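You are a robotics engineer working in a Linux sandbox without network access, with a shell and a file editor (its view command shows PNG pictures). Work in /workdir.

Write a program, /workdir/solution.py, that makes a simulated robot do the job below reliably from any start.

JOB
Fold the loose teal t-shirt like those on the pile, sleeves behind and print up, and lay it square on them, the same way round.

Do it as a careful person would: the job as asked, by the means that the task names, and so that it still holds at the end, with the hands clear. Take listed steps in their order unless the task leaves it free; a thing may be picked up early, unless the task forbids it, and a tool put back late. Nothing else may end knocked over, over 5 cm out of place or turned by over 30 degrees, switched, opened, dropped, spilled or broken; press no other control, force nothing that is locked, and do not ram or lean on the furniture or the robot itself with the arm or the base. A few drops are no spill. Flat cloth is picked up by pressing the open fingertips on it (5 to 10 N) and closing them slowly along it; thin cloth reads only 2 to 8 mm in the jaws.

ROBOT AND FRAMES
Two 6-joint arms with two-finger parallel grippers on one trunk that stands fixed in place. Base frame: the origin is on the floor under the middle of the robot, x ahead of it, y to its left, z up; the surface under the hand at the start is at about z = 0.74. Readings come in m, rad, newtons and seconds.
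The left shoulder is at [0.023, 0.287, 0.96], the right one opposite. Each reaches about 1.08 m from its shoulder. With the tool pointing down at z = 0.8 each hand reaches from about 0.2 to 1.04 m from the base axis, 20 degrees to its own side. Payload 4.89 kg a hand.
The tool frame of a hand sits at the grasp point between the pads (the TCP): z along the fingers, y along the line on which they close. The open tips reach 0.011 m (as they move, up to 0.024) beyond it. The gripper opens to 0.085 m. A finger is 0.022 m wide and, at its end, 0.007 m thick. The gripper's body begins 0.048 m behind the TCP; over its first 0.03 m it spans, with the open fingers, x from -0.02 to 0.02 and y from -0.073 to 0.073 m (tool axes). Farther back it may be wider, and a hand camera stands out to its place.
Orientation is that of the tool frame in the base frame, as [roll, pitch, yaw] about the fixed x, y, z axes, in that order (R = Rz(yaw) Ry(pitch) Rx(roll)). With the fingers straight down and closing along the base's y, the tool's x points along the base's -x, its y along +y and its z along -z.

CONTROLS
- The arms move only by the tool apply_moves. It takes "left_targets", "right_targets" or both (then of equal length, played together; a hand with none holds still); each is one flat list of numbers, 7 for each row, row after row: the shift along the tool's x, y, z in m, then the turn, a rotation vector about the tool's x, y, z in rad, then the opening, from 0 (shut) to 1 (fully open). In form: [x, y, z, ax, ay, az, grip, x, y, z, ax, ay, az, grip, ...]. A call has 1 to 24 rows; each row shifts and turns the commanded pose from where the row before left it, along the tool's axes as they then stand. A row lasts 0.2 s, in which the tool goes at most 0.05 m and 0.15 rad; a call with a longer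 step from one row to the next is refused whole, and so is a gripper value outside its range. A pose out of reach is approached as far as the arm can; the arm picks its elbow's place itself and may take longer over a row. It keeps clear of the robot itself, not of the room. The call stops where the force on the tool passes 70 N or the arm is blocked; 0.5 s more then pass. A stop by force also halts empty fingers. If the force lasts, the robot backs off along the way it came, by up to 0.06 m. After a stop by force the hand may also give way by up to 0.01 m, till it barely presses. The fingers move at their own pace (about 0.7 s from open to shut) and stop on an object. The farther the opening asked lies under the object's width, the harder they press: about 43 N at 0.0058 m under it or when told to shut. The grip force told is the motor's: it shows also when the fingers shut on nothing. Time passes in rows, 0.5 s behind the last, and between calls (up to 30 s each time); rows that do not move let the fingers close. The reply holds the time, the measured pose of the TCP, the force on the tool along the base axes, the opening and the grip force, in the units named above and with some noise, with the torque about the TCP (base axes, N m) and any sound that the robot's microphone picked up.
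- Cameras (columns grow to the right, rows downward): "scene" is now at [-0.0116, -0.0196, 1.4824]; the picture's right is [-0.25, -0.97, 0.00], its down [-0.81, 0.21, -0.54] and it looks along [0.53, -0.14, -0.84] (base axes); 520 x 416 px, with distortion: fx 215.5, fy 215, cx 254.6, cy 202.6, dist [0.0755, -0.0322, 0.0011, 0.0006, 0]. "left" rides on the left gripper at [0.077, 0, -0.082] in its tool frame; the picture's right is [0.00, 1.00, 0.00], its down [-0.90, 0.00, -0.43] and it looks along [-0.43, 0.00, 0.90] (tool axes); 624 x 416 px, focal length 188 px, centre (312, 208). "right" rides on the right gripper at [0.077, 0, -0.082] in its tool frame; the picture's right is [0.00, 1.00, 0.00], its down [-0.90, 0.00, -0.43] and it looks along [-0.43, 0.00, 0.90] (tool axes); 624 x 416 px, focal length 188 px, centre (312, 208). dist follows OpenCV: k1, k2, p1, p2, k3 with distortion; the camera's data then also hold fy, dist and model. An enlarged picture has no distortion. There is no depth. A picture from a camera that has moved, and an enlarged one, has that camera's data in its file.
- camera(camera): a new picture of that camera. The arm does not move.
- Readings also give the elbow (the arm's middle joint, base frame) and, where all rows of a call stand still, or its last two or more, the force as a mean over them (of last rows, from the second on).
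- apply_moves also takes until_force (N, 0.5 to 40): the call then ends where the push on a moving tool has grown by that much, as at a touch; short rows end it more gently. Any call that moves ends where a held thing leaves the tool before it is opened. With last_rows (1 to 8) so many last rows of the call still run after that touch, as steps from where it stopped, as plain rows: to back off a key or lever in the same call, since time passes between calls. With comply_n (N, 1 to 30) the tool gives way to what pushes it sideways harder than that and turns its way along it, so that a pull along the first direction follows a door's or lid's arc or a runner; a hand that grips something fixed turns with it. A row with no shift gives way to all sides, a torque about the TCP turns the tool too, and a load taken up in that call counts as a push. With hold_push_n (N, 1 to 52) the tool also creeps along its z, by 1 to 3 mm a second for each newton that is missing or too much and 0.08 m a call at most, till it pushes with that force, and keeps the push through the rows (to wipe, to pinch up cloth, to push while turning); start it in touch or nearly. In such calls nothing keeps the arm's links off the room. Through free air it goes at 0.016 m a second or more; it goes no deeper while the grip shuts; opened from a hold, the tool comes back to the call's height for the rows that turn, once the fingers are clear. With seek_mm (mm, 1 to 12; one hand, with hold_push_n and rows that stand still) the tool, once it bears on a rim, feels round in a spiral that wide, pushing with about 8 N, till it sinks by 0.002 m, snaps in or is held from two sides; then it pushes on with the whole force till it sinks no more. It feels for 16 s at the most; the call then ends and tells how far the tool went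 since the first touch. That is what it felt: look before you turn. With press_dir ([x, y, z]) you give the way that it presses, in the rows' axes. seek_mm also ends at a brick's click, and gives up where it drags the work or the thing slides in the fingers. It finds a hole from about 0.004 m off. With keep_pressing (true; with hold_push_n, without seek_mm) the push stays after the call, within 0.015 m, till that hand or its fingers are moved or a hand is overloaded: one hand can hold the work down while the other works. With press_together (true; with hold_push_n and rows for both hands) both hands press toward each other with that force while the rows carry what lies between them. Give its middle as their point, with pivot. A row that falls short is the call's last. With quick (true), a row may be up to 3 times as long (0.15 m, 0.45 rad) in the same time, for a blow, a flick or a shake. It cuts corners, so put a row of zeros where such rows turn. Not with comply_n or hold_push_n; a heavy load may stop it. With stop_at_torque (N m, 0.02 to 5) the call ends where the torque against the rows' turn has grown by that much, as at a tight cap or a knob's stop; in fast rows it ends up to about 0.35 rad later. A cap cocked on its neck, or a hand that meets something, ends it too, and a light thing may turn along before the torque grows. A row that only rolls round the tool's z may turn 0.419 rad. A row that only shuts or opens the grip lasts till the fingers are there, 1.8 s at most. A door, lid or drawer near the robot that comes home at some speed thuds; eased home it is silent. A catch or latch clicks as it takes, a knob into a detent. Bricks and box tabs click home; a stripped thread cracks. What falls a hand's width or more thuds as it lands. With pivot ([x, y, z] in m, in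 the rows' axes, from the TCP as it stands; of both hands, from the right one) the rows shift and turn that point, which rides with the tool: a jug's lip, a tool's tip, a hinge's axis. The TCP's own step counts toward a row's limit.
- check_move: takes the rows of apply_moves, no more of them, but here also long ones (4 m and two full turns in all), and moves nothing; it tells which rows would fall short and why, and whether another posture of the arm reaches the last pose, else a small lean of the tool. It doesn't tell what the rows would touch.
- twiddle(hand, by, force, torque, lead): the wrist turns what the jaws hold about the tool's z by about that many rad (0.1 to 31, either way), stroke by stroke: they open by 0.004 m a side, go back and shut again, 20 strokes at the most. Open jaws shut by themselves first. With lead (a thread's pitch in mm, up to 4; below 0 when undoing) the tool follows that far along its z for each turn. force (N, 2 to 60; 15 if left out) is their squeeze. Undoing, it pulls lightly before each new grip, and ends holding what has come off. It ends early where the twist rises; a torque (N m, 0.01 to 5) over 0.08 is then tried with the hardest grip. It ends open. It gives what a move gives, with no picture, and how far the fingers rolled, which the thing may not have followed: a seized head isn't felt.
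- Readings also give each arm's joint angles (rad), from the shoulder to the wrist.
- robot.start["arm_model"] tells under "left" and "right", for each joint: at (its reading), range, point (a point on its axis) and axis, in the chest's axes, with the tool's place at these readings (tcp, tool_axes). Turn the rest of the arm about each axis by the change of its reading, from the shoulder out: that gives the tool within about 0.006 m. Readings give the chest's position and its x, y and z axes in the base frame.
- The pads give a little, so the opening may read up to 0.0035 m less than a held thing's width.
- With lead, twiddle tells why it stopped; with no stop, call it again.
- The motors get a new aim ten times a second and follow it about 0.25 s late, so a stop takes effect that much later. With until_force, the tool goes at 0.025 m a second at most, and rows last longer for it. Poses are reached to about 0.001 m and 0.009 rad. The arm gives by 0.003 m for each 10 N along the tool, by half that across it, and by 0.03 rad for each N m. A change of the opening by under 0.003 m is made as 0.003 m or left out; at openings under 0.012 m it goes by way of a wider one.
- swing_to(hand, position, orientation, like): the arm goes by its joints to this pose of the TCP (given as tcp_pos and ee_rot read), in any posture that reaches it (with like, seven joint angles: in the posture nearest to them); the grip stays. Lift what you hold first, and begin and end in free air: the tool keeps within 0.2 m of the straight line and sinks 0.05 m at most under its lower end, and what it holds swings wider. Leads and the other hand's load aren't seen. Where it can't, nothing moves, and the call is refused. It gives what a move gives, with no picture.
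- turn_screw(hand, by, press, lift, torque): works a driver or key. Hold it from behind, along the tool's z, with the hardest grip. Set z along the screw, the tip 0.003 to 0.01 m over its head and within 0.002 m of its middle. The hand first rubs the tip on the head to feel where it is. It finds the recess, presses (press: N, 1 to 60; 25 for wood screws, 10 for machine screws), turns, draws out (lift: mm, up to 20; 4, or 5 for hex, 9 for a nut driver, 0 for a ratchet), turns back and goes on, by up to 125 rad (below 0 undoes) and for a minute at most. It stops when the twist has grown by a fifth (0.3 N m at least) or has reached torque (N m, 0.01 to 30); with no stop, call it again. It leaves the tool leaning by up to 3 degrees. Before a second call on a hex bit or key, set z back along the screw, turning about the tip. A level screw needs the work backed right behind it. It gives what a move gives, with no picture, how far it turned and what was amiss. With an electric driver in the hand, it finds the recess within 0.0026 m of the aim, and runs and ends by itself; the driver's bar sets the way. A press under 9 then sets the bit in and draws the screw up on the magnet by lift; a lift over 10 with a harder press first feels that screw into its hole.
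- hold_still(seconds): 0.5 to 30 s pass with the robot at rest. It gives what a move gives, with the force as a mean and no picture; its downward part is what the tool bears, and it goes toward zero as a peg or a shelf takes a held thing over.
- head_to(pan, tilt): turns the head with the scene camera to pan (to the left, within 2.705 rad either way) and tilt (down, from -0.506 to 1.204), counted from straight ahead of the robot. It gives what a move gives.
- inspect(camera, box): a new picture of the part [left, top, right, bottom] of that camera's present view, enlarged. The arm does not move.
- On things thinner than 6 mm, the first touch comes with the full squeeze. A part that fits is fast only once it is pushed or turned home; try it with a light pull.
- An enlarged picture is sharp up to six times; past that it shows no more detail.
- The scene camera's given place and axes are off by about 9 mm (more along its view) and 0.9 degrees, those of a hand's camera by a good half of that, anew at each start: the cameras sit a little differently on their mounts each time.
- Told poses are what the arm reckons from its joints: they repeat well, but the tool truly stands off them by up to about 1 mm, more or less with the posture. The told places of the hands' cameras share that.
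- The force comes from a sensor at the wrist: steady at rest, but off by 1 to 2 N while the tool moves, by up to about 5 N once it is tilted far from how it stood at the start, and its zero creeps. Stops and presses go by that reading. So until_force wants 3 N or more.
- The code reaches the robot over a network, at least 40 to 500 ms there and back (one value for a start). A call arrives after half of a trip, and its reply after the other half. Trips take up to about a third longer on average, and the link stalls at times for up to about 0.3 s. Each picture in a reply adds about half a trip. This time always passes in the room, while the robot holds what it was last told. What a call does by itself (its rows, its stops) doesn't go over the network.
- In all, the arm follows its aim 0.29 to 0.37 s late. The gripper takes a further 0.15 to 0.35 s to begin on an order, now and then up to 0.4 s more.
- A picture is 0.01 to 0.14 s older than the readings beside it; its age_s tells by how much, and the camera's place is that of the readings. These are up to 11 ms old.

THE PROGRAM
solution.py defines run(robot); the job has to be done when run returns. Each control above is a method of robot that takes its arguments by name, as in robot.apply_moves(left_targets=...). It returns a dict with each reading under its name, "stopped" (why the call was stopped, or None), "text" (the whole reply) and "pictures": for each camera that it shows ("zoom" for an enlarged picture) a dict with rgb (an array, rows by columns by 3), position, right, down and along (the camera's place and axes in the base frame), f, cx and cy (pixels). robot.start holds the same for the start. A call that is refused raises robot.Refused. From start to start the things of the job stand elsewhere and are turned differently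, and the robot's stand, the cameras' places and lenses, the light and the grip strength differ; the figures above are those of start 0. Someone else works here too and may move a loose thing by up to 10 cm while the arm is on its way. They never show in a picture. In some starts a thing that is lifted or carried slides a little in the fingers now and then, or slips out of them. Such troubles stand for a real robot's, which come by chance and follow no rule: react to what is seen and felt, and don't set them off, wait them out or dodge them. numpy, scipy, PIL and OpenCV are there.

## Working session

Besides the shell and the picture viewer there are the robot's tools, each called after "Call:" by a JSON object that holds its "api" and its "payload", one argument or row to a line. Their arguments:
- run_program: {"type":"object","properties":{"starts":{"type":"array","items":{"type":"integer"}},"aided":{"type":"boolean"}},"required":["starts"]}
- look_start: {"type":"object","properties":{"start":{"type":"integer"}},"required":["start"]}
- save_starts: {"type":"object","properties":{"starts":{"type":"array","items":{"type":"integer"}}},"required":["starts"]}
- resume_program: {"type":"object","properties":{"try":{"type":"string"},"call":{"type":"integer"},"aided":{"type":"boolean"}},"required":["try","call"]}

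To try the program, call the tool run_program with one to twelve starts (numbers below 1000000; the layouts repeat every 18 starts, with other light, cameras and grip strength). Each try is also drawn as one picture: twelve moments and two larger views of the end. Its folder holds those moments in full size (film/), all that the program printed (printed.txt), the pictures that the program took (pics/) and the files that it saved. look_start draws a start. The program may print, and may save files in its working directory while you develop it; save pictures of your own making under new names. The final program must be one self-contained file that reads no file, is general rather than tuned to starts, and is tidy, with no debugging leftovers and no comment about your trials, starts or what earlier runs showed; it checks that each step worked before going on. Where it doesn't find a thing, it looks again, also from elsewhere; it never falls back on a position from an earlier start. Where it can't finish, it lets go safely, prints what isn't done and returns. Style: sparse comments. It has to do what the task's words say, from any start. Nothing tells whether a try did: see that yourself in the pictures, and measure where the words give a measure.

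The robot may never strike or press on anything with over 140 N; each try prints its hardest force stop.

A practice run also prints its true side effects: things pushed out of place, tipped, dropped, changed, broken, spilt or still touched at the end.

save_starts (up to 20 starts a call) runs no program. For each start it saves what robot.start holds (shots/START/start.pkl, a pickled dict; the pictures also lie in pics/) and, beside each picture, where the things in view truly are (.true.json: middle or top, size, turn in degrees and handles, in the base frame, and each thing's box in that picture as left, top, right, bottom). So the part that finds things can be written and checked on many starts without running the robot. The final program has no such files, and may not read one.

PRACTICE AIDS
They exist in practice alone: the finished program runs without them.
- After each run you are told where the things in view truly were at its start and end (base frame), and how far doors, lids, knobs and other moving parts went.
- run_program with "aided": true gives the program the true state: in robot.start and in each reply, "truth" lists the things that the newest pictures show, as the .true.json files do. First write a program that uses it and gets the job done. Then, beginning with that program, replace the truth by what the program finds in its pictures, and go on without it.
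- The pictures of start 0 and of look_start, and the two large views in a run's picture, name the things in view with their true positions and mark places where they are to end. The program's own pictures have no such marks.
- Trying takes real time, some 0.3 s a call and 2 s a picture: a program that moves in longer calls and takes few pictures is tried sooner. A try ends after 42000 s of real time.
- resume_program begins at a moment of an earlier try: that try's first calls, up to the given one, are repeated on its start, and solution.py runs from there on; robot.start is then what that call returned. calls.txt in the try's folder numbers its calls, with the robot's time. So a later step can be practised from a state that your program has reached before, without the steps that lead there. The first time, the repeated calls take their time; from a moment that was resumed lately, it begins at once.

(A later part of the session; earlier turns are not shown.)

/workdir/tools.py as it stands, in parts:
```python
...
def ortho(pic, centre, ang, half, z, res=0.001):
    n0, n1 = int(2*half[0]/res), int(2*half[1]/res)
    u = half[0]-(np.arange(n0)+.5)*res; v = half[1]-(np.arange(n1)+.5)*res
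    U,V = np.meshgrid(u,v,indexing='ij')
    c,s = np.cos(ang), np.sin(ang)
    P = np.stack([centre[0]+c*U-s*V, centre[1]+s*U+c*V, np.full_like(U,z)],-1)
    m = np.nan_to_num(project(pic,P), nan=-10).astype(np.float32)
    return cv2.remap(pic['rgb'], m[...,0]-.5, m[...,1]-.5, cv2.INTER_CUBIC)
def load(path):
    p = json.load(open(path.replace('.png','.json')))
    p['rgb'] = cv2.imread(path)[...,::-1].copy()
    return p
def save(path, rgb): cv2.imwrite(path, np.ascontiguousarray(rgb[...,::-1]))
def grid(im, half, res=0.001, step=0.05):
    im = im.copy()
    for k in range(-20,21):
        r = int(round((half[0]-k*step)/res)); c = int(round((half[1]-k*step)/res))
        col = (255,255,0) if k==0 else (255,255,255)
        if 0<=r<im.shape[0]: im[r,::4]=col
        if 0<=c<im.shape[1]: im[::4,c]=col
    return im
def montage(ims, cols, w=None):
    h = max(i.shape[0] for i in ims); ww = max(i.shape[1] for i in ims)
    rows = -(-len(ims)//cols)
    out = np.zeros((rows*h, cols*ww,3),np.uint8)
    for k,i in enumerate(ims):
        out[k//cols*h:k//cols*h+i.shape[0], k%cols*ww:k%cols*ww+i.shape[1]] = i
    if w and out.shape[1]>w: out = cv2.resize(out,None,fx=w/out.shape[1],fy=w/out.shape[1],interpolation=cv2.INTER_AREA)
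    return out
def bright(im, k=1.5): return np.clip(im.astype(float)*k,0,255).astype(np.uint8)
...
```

View /workdir/v/a.png

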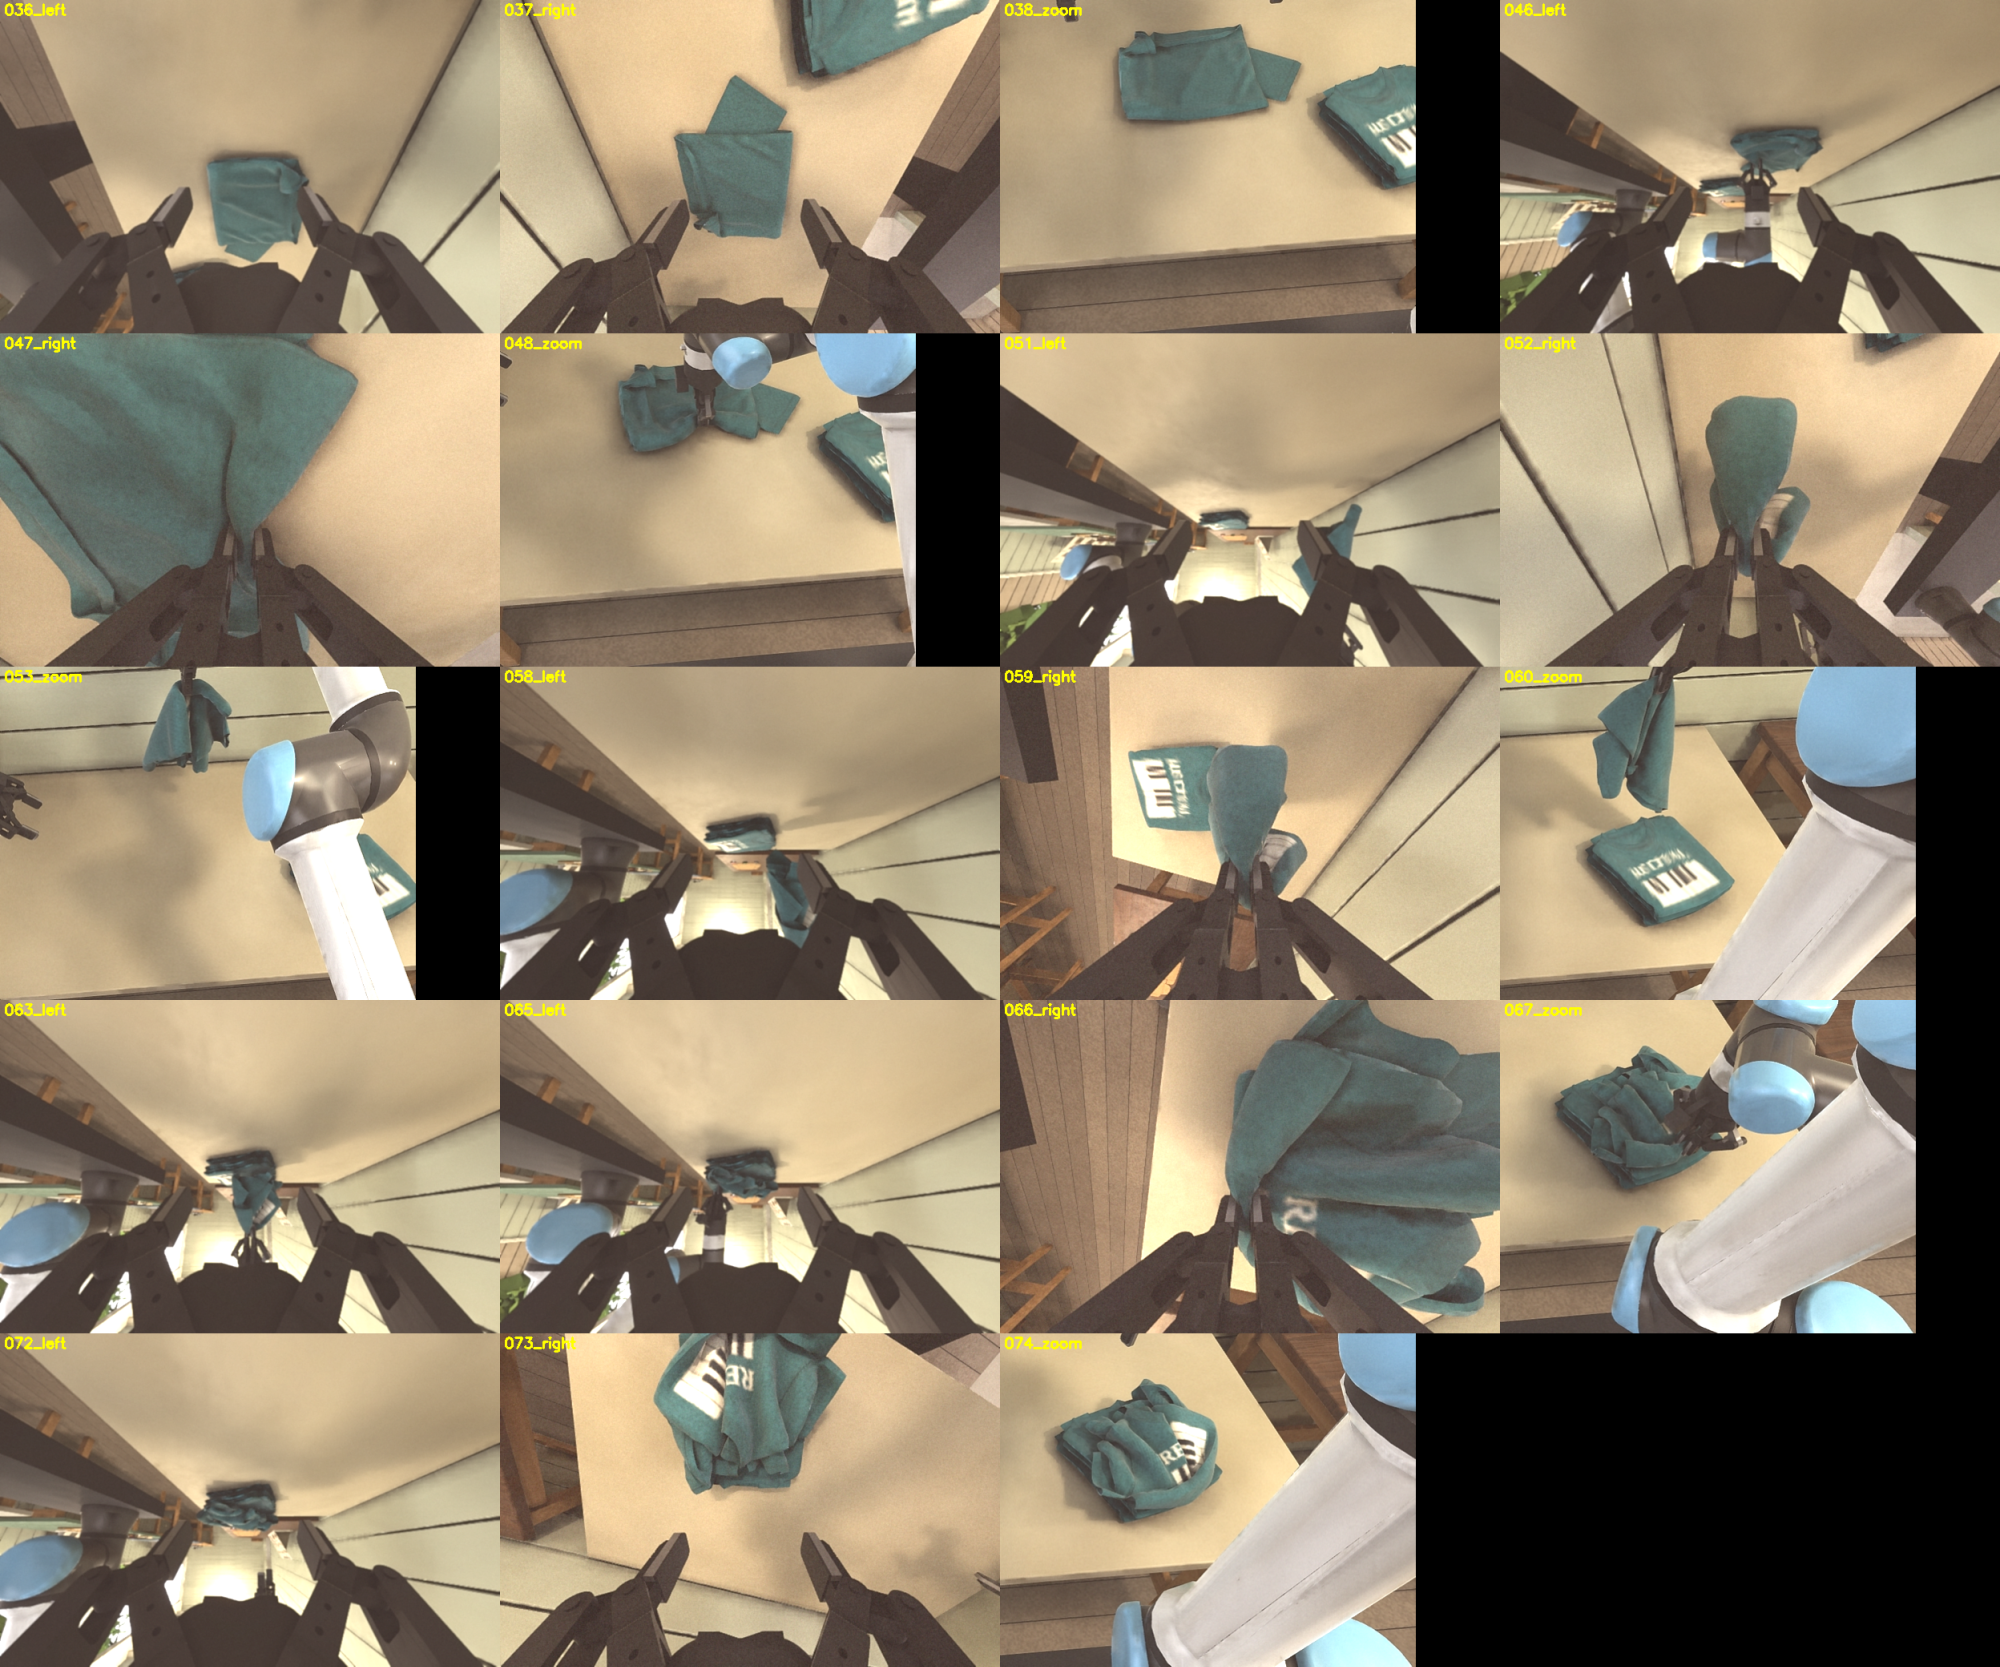

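```bash
cd /workdir; sed -n 1,50p runs/005_start12/printed.txt | cut -c1-200;  sed -n 18,32p runs/005_start4/printed.txt | cut -c1-200
```

```text
VARIANT c f70
[overview] t=3.2 real=7 stop=None pics=[]
    left [0.566, 0.1264, 0.9805] [-3.136, 0.0, 1.609] F [-0.1, -0.3, 0.1] w 0.0852 0.1
    right [0.5817, -0.2127, 0.9799] [-3.14, -0.002, -1.535] F [-0.1, -0.6, 0.3] w 0.0852 0.2
TRUTH {'name': 'teal recital t-shirt', 'centre': [0.583, -0.043, 0.742], 'corners': [[0.316, 0.128, 0.743], [0.332, -0.236, 0.742], [0.722, -0.311, 0.743], [0.698, 0.237, 0.743]], 'top_z': 0.747, 'own
[pressed] t=9.1 real=41 stop=None pics=[]
    left [0.6805, 0.2218, 0.766] [-3.14, 0.003, -3.096] F [-0.2, 0.1, 3.6] w 0.0332 0.3
    right [0.3575, 0.1195, 0.7649] [3.138, 0.001, -3.098] F [0.1, -0.2, 6.0] w 0.0367 0.7
[pinched] t=11.6 real=216 stop=None pics=[]
    left [0.6815, 0.2053, 0.7664] [3.136, 0.004, -3.098] F [-0.8, 2.1, 9.2] w 0.0024 9.7
    right [0.3574, 0.1015, 0.7664] [-3.141, -0.003, -3.1] F [-0.6, 2.6, 7.1] w 0.0048 5.5
[over] t=14.7 real=331 stop=None pics=[]
    left [0.6897, -0.042, 0.7728] [-3.14, -0.007, -3.098] F [0.1, -0.4, 1.8] w 0.0024 10.2
    right [0.3607, 0.0156, 0.772] [-3.138, 0.004, -3.1] F [-0.5, -0.1, 2.3] w 0.0048 5.2
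[released] t=17.3 real=398 stop=None pics=[]
    left [0.6946, -0.0963, 0.8642] [-3.141, 0.0, -3.098] F [0.1, 0.0, -0.1] w 0.0257 0.0
    right [0.3632, -0.0284, 0.8633] [3.142, -0.003, -3.091] F [-0.1, 0.3, -1.0] w 0.0248 0.0
[pressed] t=20.2 real=405 stop=stopped in row 1 (left hand): the arm was blocked (arm near the other arm); the commanded pose is now the measured one pics=[]
    left [0.624, -0.122, 0.8589] [-3.141, -0.002, -3.098] F [0.5, 0.5, 0.4] w 0.0376 0.1
    right [0.4487, -0.0947, 0.856] [3.141, -0.005, -3.098] F [-0.8, 0.3, 0.0] w 0.0328 0.1
[pinched] t=20.8 real=408 stop=stopped in row 1 (left hand): the arm was blocked (arm near the other arm); the commanded pose is now the measured one pics=[]
    left [0.624, -0.122, 0.8589] [-3.141, -0.002, -3.098] F [0.2, 0.4, 0.6] w 0.0376 0.1
    right [0.4487, -0.0947, 0.8561] [3.141, -0.005, -3.098] F [-1.0, 0.4, 0.1] w 0.0328 0.0
[over] t=21.5 real=410 stop=stopped in row 1 (left hand): the arm was blocked (arm near the other arm); the commanded pose is now the measured one pics=[]
    left [0.624, -0.122, 0.859] [-3.141, -0.002, -3.098] F [0.2, -0.3, -0.3] w 0.0112 1.9
    right [0.4488, -0.0947, 0.8561] [3.141, -0.004, -3.098] F [-0.3, -0.4, 0.4] w 0.016 2.0
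[released] t=22.1 real=412 stop=stopped in row 1 (left hand): the arm was blocked (arm near the other arm); the commanded pose is now the measured one pics=[]
    left [0.624, -0.122, 0.8589] [-3.141, -0.003, -3.098] F [0.1, -0.2, -0.1] w 0.0041 0.0
    right [0.4488, -0.0947, 0.8561] [3.141, -0.004, -3.098] F [-0.4, -0.3, 0.1] w 0.0032 0.0
[overview] t=25.1 real=419 stop=None pics=[]
    left [0.5658, 0.1272, 0.9804] [3.139, 0.005, 1.611] F [-0.8, -0.5, -0.1] w 0.0852 0.0
    right [0.5813, -0.2126, 0.9803] [-3.141, -0.003, -1.526] F [-0.8, 0.3, 0.7] w 0.0852 0.1
TRUTH {'name': 'teal recital t-shirt', 'centre': [0.582, -0.069, 0.744], 'corners': [[0.318, 0.056, 0.752], [0.331, -0.233, 0.742], [0.721, -0.308, 0.742], [0.79, 0.075, 0.749]], 'top_z': 0.76, 'own_c
strip [[-0.001, 0.11], [-0.001, -0.179], [0.386, -0.271], [0.471, 0.109]]
[pressed] t=30.0 real=444 stop=None pics=[]
    left [0.3358, -0.0336, 0.7646] [3.135, 0.005, 1.614] F [-0.6, -0.4, 3.1] w 0.0423 0.5
    right [0.3418, -0.1894, 0.7645] [-3.141, 0.003, -1.527] F [-0.9, -0.5, 3.6] w 0.042 0.2
[pinched] t=32.6 real=520 stop=None pics=[]
    left [0.3554, -0.0324, 0.767] [-3.136, 0.0, 1.615] F [-2.1, -0.2, 6.2] w 0.0048 22.9
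    right [0.3621, -0.1875, 0.7666] [-3.141, 0.003, -1.527] F [-2.1, -1.2, 3.9] w 0.0048 6.3
[over] t=36.5 real=670 stop=None pics=[]
    left [0.7808, -0.0125, 0.7801] [3.141, -0.005, 1.614] F [0.1, -1.1, 0.7] w 0.0048 23.1
    right [0.7877, -0.1713, 0.7789] [3.14, 0.005, -1.527] F [-0.3, 0.0, 0.5] w 0.0048 6.2
[released] t=39.0 real=753 stop=None pics=[]
    left [0.8341, -0.0109, 0.8693] [-3.14, 0.003, 1.615] F [-0.1, 0.1, -0.3] w 0.0248 0.1
    right [0.8416, -0.1675, 0.8706] [3.14, -0.004, -1.527] F [-0.1, 0.9, 0.2] w 0.0248 0.0
[overview] t=41.1 real=764 stop=None pics=[]
    left [0.6652, 0.1302, 0.9804] [3.14, 0.0, 1.616] F [-0.3, -0.1, 0.1] w 0.0852 0.1
    right [0.68, -0.2074, 0.9794] [-3.14, 0.0, -1.527] F [0.3, 0.4, -0.5] w 0.0852 0.1
TRUTH {'name': 'teal recital t-shirt', 'centre': [0.688, -0.065, 0.748], 'corners': [[0.578, 0.061, 0.761], [0.604, -0.257, 0.744], [0.828, -0.199, 0.757], [0.783, 0.075, 0.748]], 'top_z': 0.784, 'own
[pressed] t=24.3 real=430 stop=stopped in row 1 (left hand): the arm was blocked (arm near the other arm); the commanded pose is now the measured one pics=[]
    left [0.6405, -0.0443, 0.8556] [-3.138, 0.0, 3.141] F [0.1, 0.2, 0.8] w 0.0369 0.0
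    right [0.4491, -0.0077, 0.854] [3.141, -0.002, 3.141] F [0.1, 0.6, 0.5] w 0.0431 0.1
[pinched] t=25.2 real=433 stop=stopped in row 1 (left hand): the arm was blocked (arm near the other arm); the commanded pose is now the measured one pics=[]
    left [0.6405, -0.0443, 0.8555] [-3.138, 0.0, 3.141] F [0.0, 0.1, 0.9] w 0.0369 0.1
    right [0.4491, -0.0077, 0.854] [3.141, -0.003, 3.141] F [0.0, 0.6, 0.2] w 0.0431 0.0
[over] t=26.1 real=435 stop=stopped in row 1 (left hand): the arm was blocked (arm near the other arm); the commanded pose is now the measured one pics=[]
    left [0.6405, -0.0443, 0.8555] [-3.138, 0.0, 3.141] F [-0.1, 0.1, 0.7] w 0.0104 2.2
    right [0.4491, -0.0077, 0.854] [3.141, -0.003, 3.141] F [0.2, 0.5, 0.2] w 0.0213 1.7
[released] t=27.0 real=437 stop=stopped in row 1 (left hand): the arm was blocked (arm near the other arm); the commanded pose is now the measured one pics=[]
    left [0.6405, -0.0443, 0.8556] [-3.138, 0.0, 3.141] F [0.1, 0.1, 0.7] w 0.0101 0.0
    right [0.4491, -0.0077, 0.854] [3.141, -0.003, 3.141] F [0.3, 0.5, 0.2] w 0.0015 0.1
[overview] t=28.8 real=441 stop=None pics=[]
    left [0.636, -0.0228, 0.8666] [-3.138, 0.0, 3.002] F [-0.1, -0.7, -0.4] w 0.0308 0.0
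    right [0.4501, -0.0085, 0.8549] [3.142, -0.004, -3.135] F [-0.1, -0.3, 0.1] w 0.0308 0.1
```

```bash
cd /workdir; cat >> tools.py <<'E'
def frame(s):
    t=json.load(open(f'shots/{s%18}/pics/000_scene.true.json'))['things'][0]
    oc=np.array(t['own_corners']); hem=(oc[0]+oc[1])/2; nk=np.array(t['neck'])
    a=np.arctan2(*(nk-hem)[[1,0]])
    return hem[:2], a
def label(im,t):
    im=np.ascontiguousarray(im); cv2.putText(im,str(t),(5,20),0,.7,(255,255,0),2); return im
E
python3 - <<'E'
from tools import *
ims=[]
for s,v in ((4,'a'),(1,'a'),(6,'b'),(7,'b'),(12,'c'),(3,'c'),(13,'d'),(17,'d')):
    hem,a=frame(s); cen=hem[:2]+0.25*np.array([np.cos(a),np.sin(a)])
    f=sorted(glob.glob(f'runs/005_start{s}/pics/*zoom.png'))[1]
    ims.append(label(bright(ortho(load(f),cen,a,(0.29,0.15),0.745,res=0.0008),1.8),f'{s} {v}'))
save('v/a.png',montage(ims,4))
E
```

```text
(no output)
```

View /workdir/v/a.png

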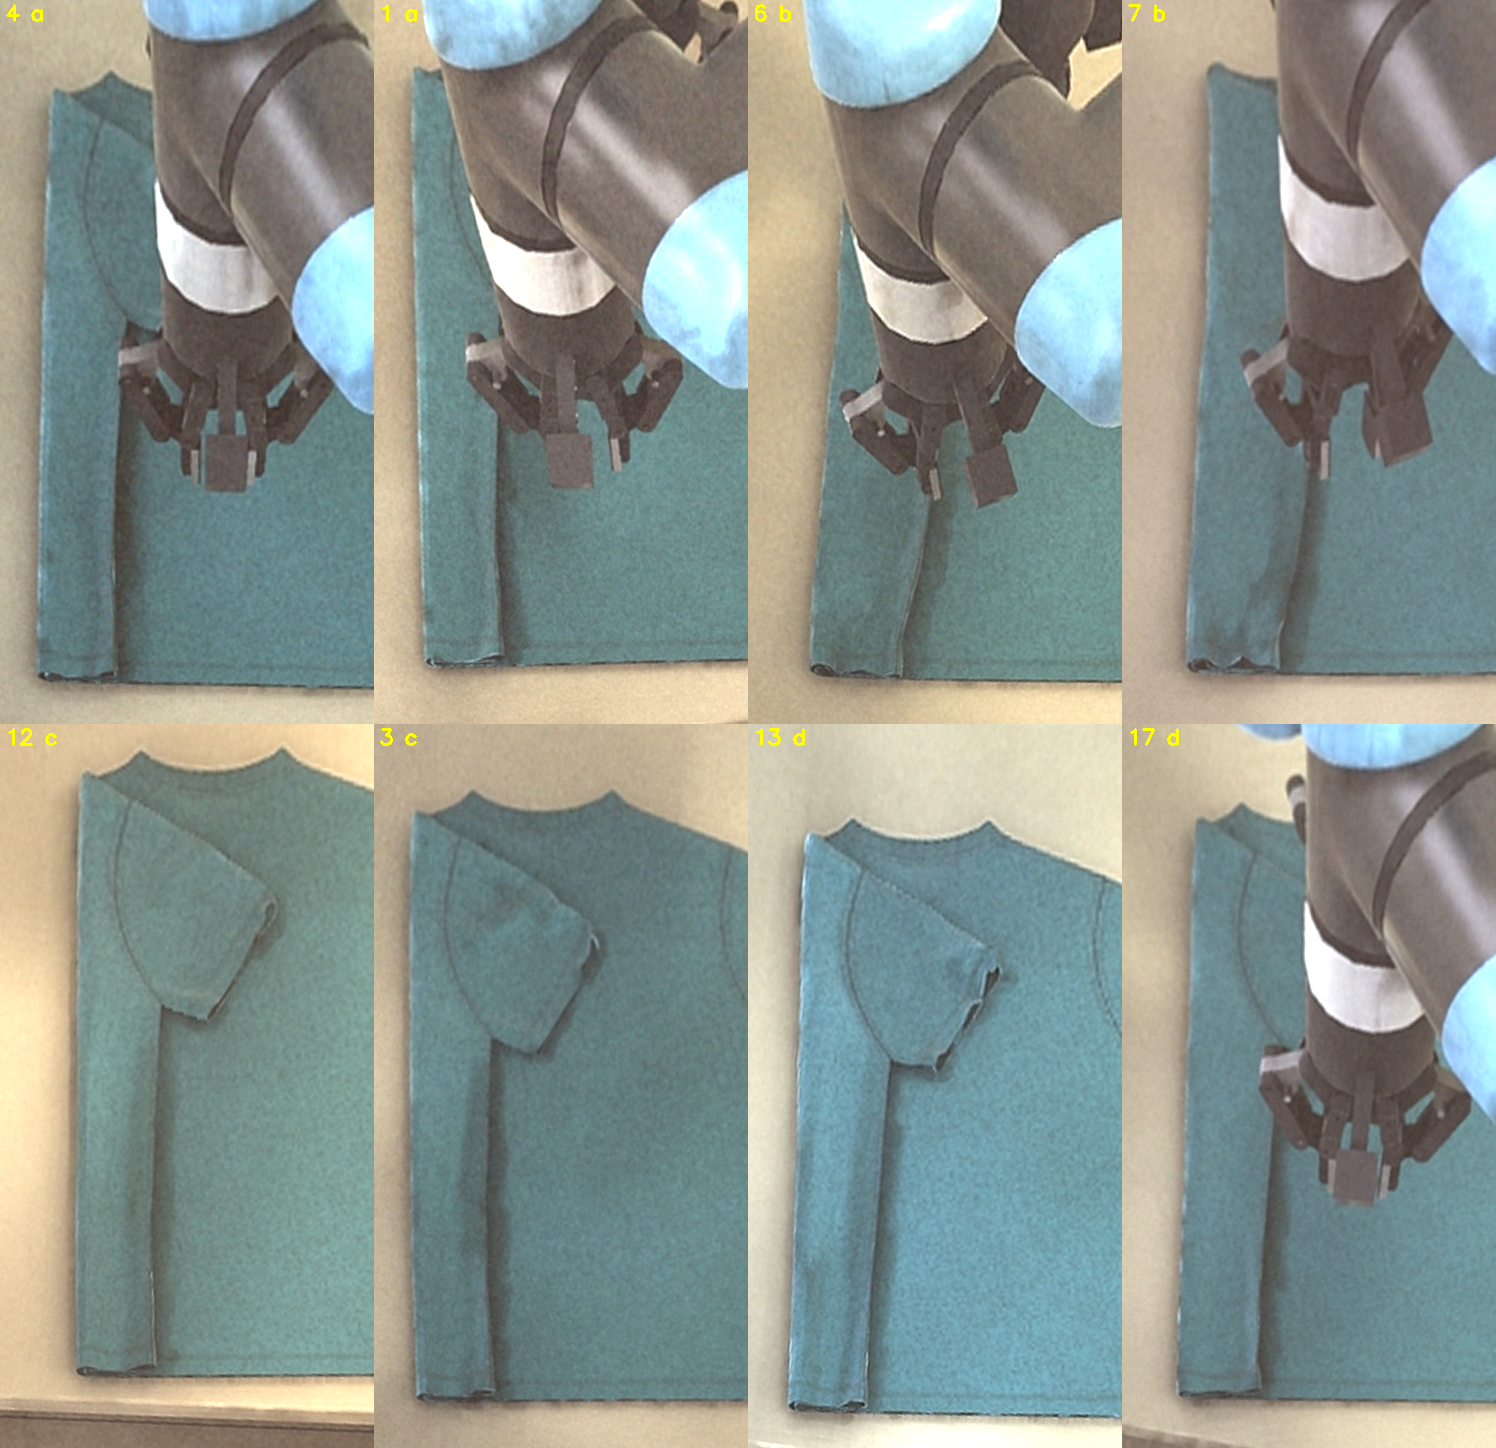

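```bash
cd /workdir; cat >> tools.py <<'E'
def pileframe(s):
    t=json.load(open(f'shots/{s%18}/pics/000_scene.true.json'))['things'][1]
    return np.array(t['centre'][:2]), np.radians(t['yaw']+90)
E
python3 - <<'E'
from tools import *
ims=[]
for s,f in ((0,'shots/0/pics/000_right.png'),(5,'shots/5/pics/000_right.png'),(12,'runs/005_start12/pics/060_zoom.png'),(12,'runs/005_start12/pics/059_right.png'),(13,'shots/13/pics/000_right.png'),(7,'shots/7/pics/000_right.png')):
    c,a=pileframe(s)
    ims.append(label(grid(bright(ortho(load(f),c,a,(0.17,0.16),0.798,res=0.0006),1.7),(0.17,0.16),0.0006),f'{s}'))
save('v/a.png',montage(ims,3))
E
```

```text
(no output)
```

View /workdir/v/a.png

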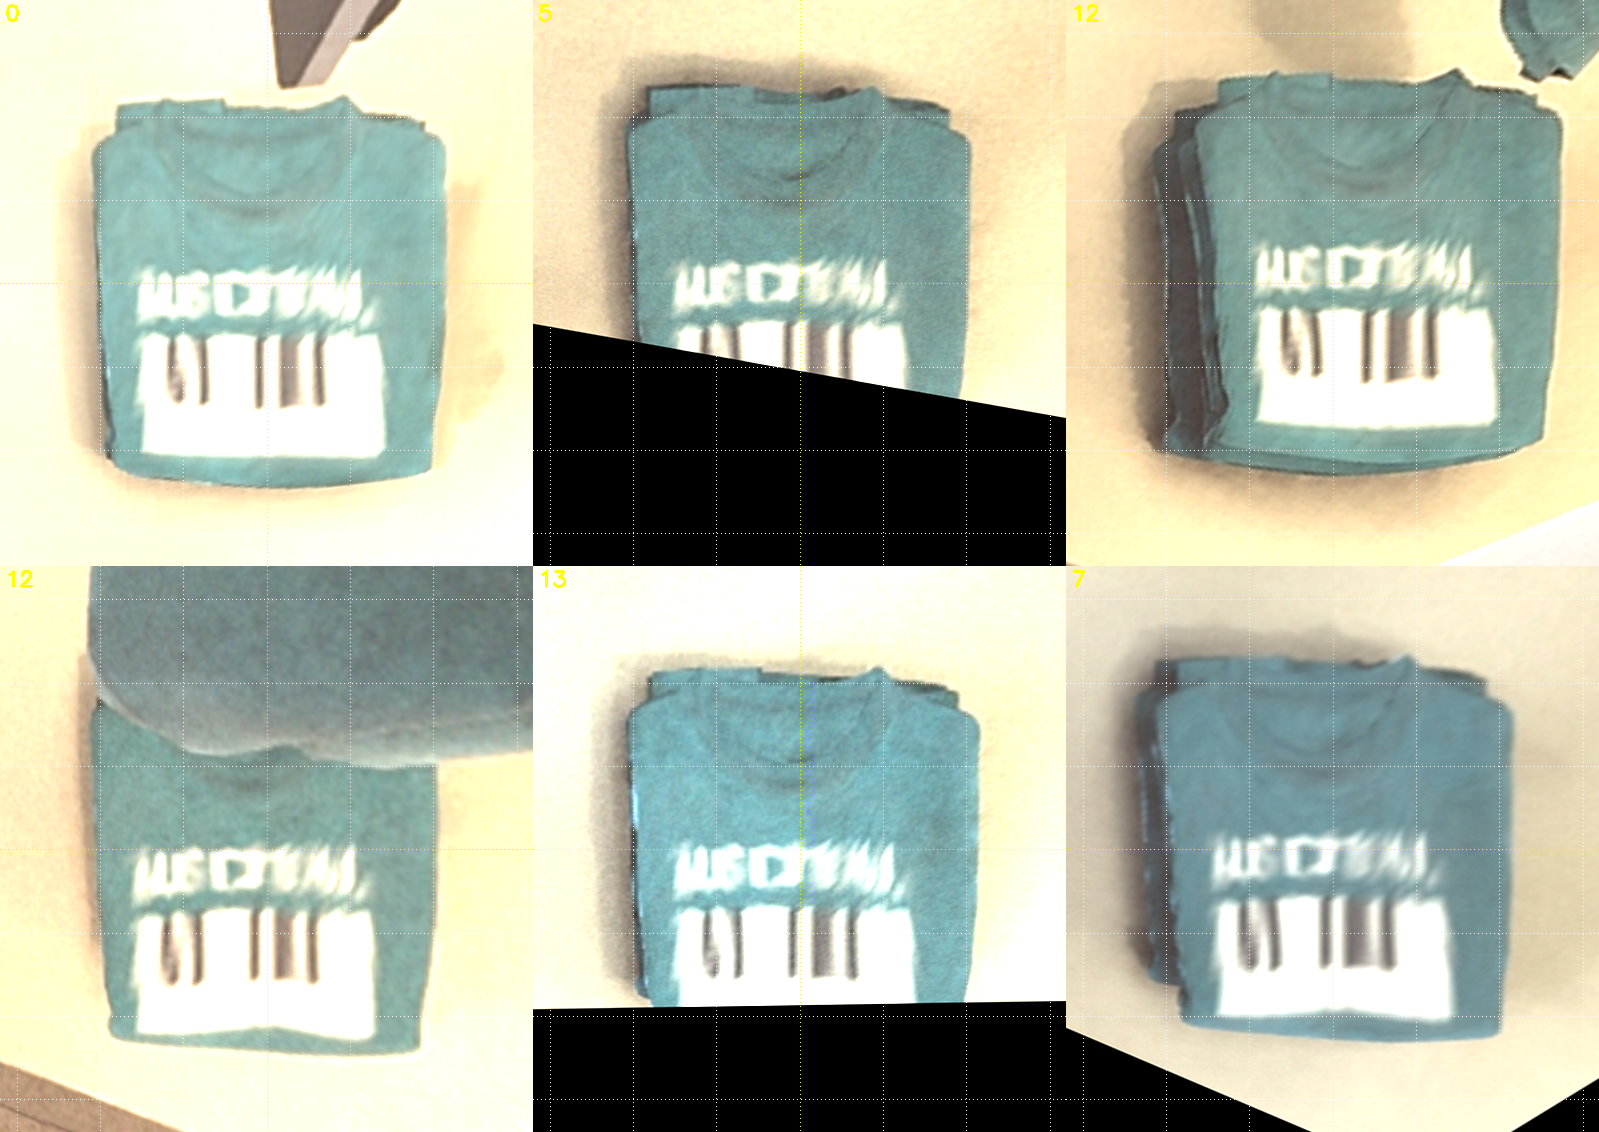

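```bash
cd /workdir; python3 - <<'E'
from tools import *
ims=[]
for s,v in ((4,'a'),(6,'b'),(12,'c'),(3,'c'),(13,'d'),(17,'d')):
    hem,a=frame(s); cen=hem[:2]+0.39*np.array([np.cos(a),np.sin(a)])
    f=sorted(glob.glob(f'runs/005_start{s}/pics/*zoom.png'))[2]
    ims.append(label(bright(ortho(load(f),cen,a,(0.17,0.16),0.755,res=0.0006),1.8),f'{s} {v}'))
save('v/a.png',montage(ims,3))
E
for s in 4 3 13 17 6; do grep -A2 "pressed\|pinched\|scoop" runs/005_start$s/printed.txt | tail -n +13 | cut -c1-130; echo; done | grep -v "^--" | head -90
```

```text
    right [0.4491, -0.0077, 0.854] [3.141, -0.003, 3.141] F [0.0, 0.6, 0.2] w 0.0431 0.0
[pressed] t=37.9 real=475 stop=None pics=[]
    left [0.3516, 0.0478, 0.7645] [3.14, 0.003, 1.566] F [-0.8, 0.0, 2.3] w 0.0424 0.3
    right [0.3513, -0.1097, 0.7645] [3.14, 0.002, -1.567] F [0.2, 0.5, 1.9] w 0.042 0.2
[pinched] t=40.6 real=567 stop=None pics=[]
    left [0.3723, 0.0463, 0.7668] [3.138, 0.0, 1.572] F [-2.3, 0.0, 5.5] w 0.0029 42.9
    right [0.3723, -0.1084, 0.7662] [-3.136, -0.004, -1.569] F [-1.2, 0.3, 3.8] w 0.0029 43.0
[pressed] t=61.0 real=880 stop=None pics=[]
    left [0.6506, 0.2832, 0.9507] [3.137, 0.612, 1.56] F [0.5, 0.4, 0.7] w 0.0851 0.1
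    right [0.624, -0.0294, 0.7642] [-3.138, 0.0, -1.57] F [-0.5, 0.0, 6.4] w 0.0503 0.8
[pinched] t=63.7 real=991 stop=None pics=[]
    left [0.6506, 0.2832, 0.9508] [3.137, 0.612, 1.56] F [0.5, 0.4, 0.6] w 0.0851 0.2
    right [0.6479, -0.0286, 0.7676] [3.14, 0.002, -1.566] F [-2.6, 0.3, 9.7] w 0.008 11.0

    right [0.3824, -0.0745, 0.869] [3.141, 0.0, -3.103] F [-0.2, 0.0, -0.7] w 0.0336 0.0
[pressed] t=36.9 real=494 stop=None pics=[]
    left [0.27, -0.0173, 0.7645] [3.14, 0.0, 1.607] F [-0.1, 1.1, 3.4] w 0.042 0.4
    right [0.2764, -0.1725, 0.7643] [-3.141, 0.005, -1.536] F [0.3, 0.1, 0.7] w 0.0424 0.0
[pinched] t=39.7 real=587 stop=None pics=[]
    left [0.2902, -0.0162, 0.7667] [-3.141, 0.0, 1.605] F [-1.7, -0.6, 3.3] w 0.0029 38.7
    right [0.2963, -0.1722, 0.7665] [-3.14, -0.004, -1.534] F [-1.4, 0.6, 4.0] w 0.006 3.9
[pressed] t=58.3 real=933 stop=None pics=[]
    left [0.5478, 0.2513, 0.9353] [3.131, 0.761, 1.588] F [-2.7, -2.0, -1.4] w 0.0852 0.1
    right [0.5381, -0.0788, 0.7655] [-3.134, 0.001, -1.529] F [-0.6, 0.2, 4.3] w 0.04 0.1
[pinched] t=61.1 real=1035 stop=None pics=[]
    left [0.5476, 0.2513, 0.9353] [3.131, 0.761, 1.588] F [-2.6, -2.2, -1.1] w 0.0852 0.0
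    right [0.5574, -0.0774, 0.7671] [3.14, 0.001, -1.537] F [-2.7, 0.0, 10.4] w 0.0056 7.9

    left [0.6355, -0.0737, 0.8686] [3.138, 0.003, -2.641] F [0.3, -0.4, -0.6] w 0.0374 0.1
    right [0.4655, -0.0639, 0.8687] [-3.139, 0.002, 3.131] F [0.0, 0.6, 0.3] w 0.0348 0.0
[pinched] t=23.5 real=422 stop=stopped in row 1 (left hand): the arm was blocked (arm near the other arm); the commanded pose is n
    left [0.6355, -0.0737, 0.8686] [3.138, 0.003, -2.641] F [-0.5, -0.5, -0.3] w 0.0374 0.1
    right [0.4655, -0.0639, 0.8687] [-3.139, 0.002, 3.131] F [-0.2, 0.3, 0.1] w 0.0348 0.0
[pressed] t=35.1 real=469 stop=None pics=[]
    left [0.3538, -0.0198, 0.7647] [3.138, -0.002, 1.684] F [0.0, -0.3, 0.9] w 0.0425 0.1
    right [0.3712, -0.1745, 0.7649] [-3.14, 0.0, -1.459] F [0.0, 0.5, 0.7] w 0.0414 0.1
[pinched] t=37.7 real=557 stop=None pics=[]
    left [0.3732, -0.0176, 0.7671] [-3.141, -0.002, 1.682] F [-1.6, -0.1, 3.1] w 0.0052 2.9
    right [0.39, -0.1723, 0.7665] [3.138, 0.003, -1.461] F [-1.2, 1.0, 3.4] w 0.0059 5.0
[scoop down] t=55.1 real=853 stop=None pics=[]
    left [0.6279, 0.2396, 0.9556] [3.131, 0.537, 1.669] F [-0.8, -0.5, -1.0] w 0.0851 0.0
    right [0.5872, -0.0677, 0.7751] [-2.18, -0.005, -1.454] F [-1.6, -0.2, 3.2] w 0.04 0.0
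[scoop in] t=56.7 real=897 stop=None pics=[]
    left [0.628, 0.2395, 0.9556] [3.131, 0.537, 1.669] F [-0.7, -0.2, -1.1] w 0.0851 0.1
    right [0.6259, -0.064, 0.7752] [-2.187, 0.002, -1.461] F [-1.8, 0.1, 1.6] w 0.0403 0.3
[scoop shut] t=60.0 real=1019 stop=None pics=[]
    left [0.6279, 0.2396, 0.9557] [3.131, 0.537, 1.669] F [-0.8, -0.4, -1.2] w 0.0851 0.0
    right [0.6218, -0.0633, 0.7611] [-2.173, 0.0, -1.461] F [-1.3, -0.2, 5.8] w 0.0041 21.6

    right [0.4124, 0.0679, 0.8681] [-3.14, -0.004, -3.077] F [-0.5, 0.0, 0.1] w 0.0356 0.1
[pressed] t=30.9 real=615 stop=None pics=[]
    left [0.3076, 0.098, 0.7646] [3.138, 0.004, 1.742] F [-1.2, 0.7, 2.3] w 0.0423 0.0
    right [0.3342, -0.0555, 0.7646] [3.14, 0.0, -1.397] F [0.7, 0.5, 1.6] w 0.042 0.1
[pinched] t=33.5 real=702 stop=None pics=[]
    left [0.3266, 0.1022, 0.7664] [3.14, 0.004, 1.75] F [-1.5, -0.4, 3.4] w 0.002 14.8
    right [0.3545, -0.0507, 0.7668] [3.14, 0.0, -1.387] F [-1.2, 0.5, 3.1] w 0.0045 8.1
[pressed] t=49.2 real=968 stop=None pics=[]
    left [0.5454, 0.4039, 0.9407] [3.14, 0.724, 1.736] F [-4.7, 0.8, -1.0] w 0.0851 0.0
    right [0.582, 0.0748, 0.7649] [-3.138, 0.005, -1.388] F [0.2, -1.2, 7.0] w 0.0507 1.3
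[pinched] t=57.8 real=1302 stop=None pics=[]
    left [0.5454, 0.4039, 0.9407] [3.14, 0.724, 1.736] F [-5.0, 1.2, -1.0] w 0.0851 0.1
    right [0.582, 0.075, 0.7682] [-3.138, 0.003, -1.398] F [2.1, 0.7, 11.7] w 0.0081 12.2

    left [0.5913, -0.0115, 0.86] [3.138, 0.002, 1.841] F [-0.1, -0.3, 0.5] w 0.0374 0.1
    right [0.3993, 0.0465, 0.8584] [3.138, 0.002, -2.834] F [-0.3, 0.5, -0.1] w 0.0406 0.1
[pinched] t=21.7 real=438 stop=stopped in row 1 (left hand): the arm was blocked (arm near the other arm); the commanded pose is n
    left [0.5913, -0.0115, 0.8599] [3.138, 0.002, 1.841] F [-0.2, -0.1, 0.5] w 0.0374 0.0
    right [0.3993, 0.0465, 0.8584] [3.138, 0.002, -2.834] F [-0.4, 0.2, 0.0] w 0.0406 0.0
[pressed] t=30.4 real=484 stop=None pics=[]
    left [0.3017, 0.091, 0.7643] [3.14, 0.002, 1.532] F [-0.9, -0.2, 3.5] w 0.0421 0.8
    right [0.2964, -0.0658, 0.7645] [-3.142, 0.0, -1.604] F [-0.2, 0.3, 1.6] w 0.0425 0.1
[pinched] t=33.0 real=573 stop=None pics=[]
    left [0.3215, 0.0897, 0.7663] [-3.141, 0.0, 1.541] F [-2.0, -0.4, 4.5] w 0.002 38.9
    right [0.3175, -0.0656, 0.7665] [-3.142, -0.006, -1.604] F [-1.5, 0.0, 3.5] w 0.0023 38.4
[scoop down] t=50.1 real=842 stop=None pics=[]
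    left [0.6056, 0.3404, 0.9464] [3.14, 0.662, 1.534] F [1.5, 0.2, 0.8] w 0.085 0.0
    right [0.5349, 0.0079, 0.7751] [-2.442, -0.004, -1.611] F [-0.7, -0.5, -0.2] w 0.0398 0.1
[scoop in] t=51.6 real=884 stop=None pics=[]
    left [0.6057, 0.3403, 0.9464] [3.14, 0.662, 1.534] F [1.5, 0.1, 1.0] w 0.085 0.0
    right [0.5748, 0.007, 0.7747] [-2.445, 0.005, -1.602] F [-0.9, -0.6, -0.4] w 0.0398 0.0
[scoop shut] t=54.7 real=996 stop=None pics=[]
    left [0.6056, 0.3403, 0.9464] [3.14, 0.662, 1.534] F [1.6, 0.0, 0.8] w 0.085 0.0
    right [0.5662, 0.0071, 0.7654] [-2.438, -0.001, -1.602] F [0.5, -0.9, 3.0] w 0.0062 9.0
```

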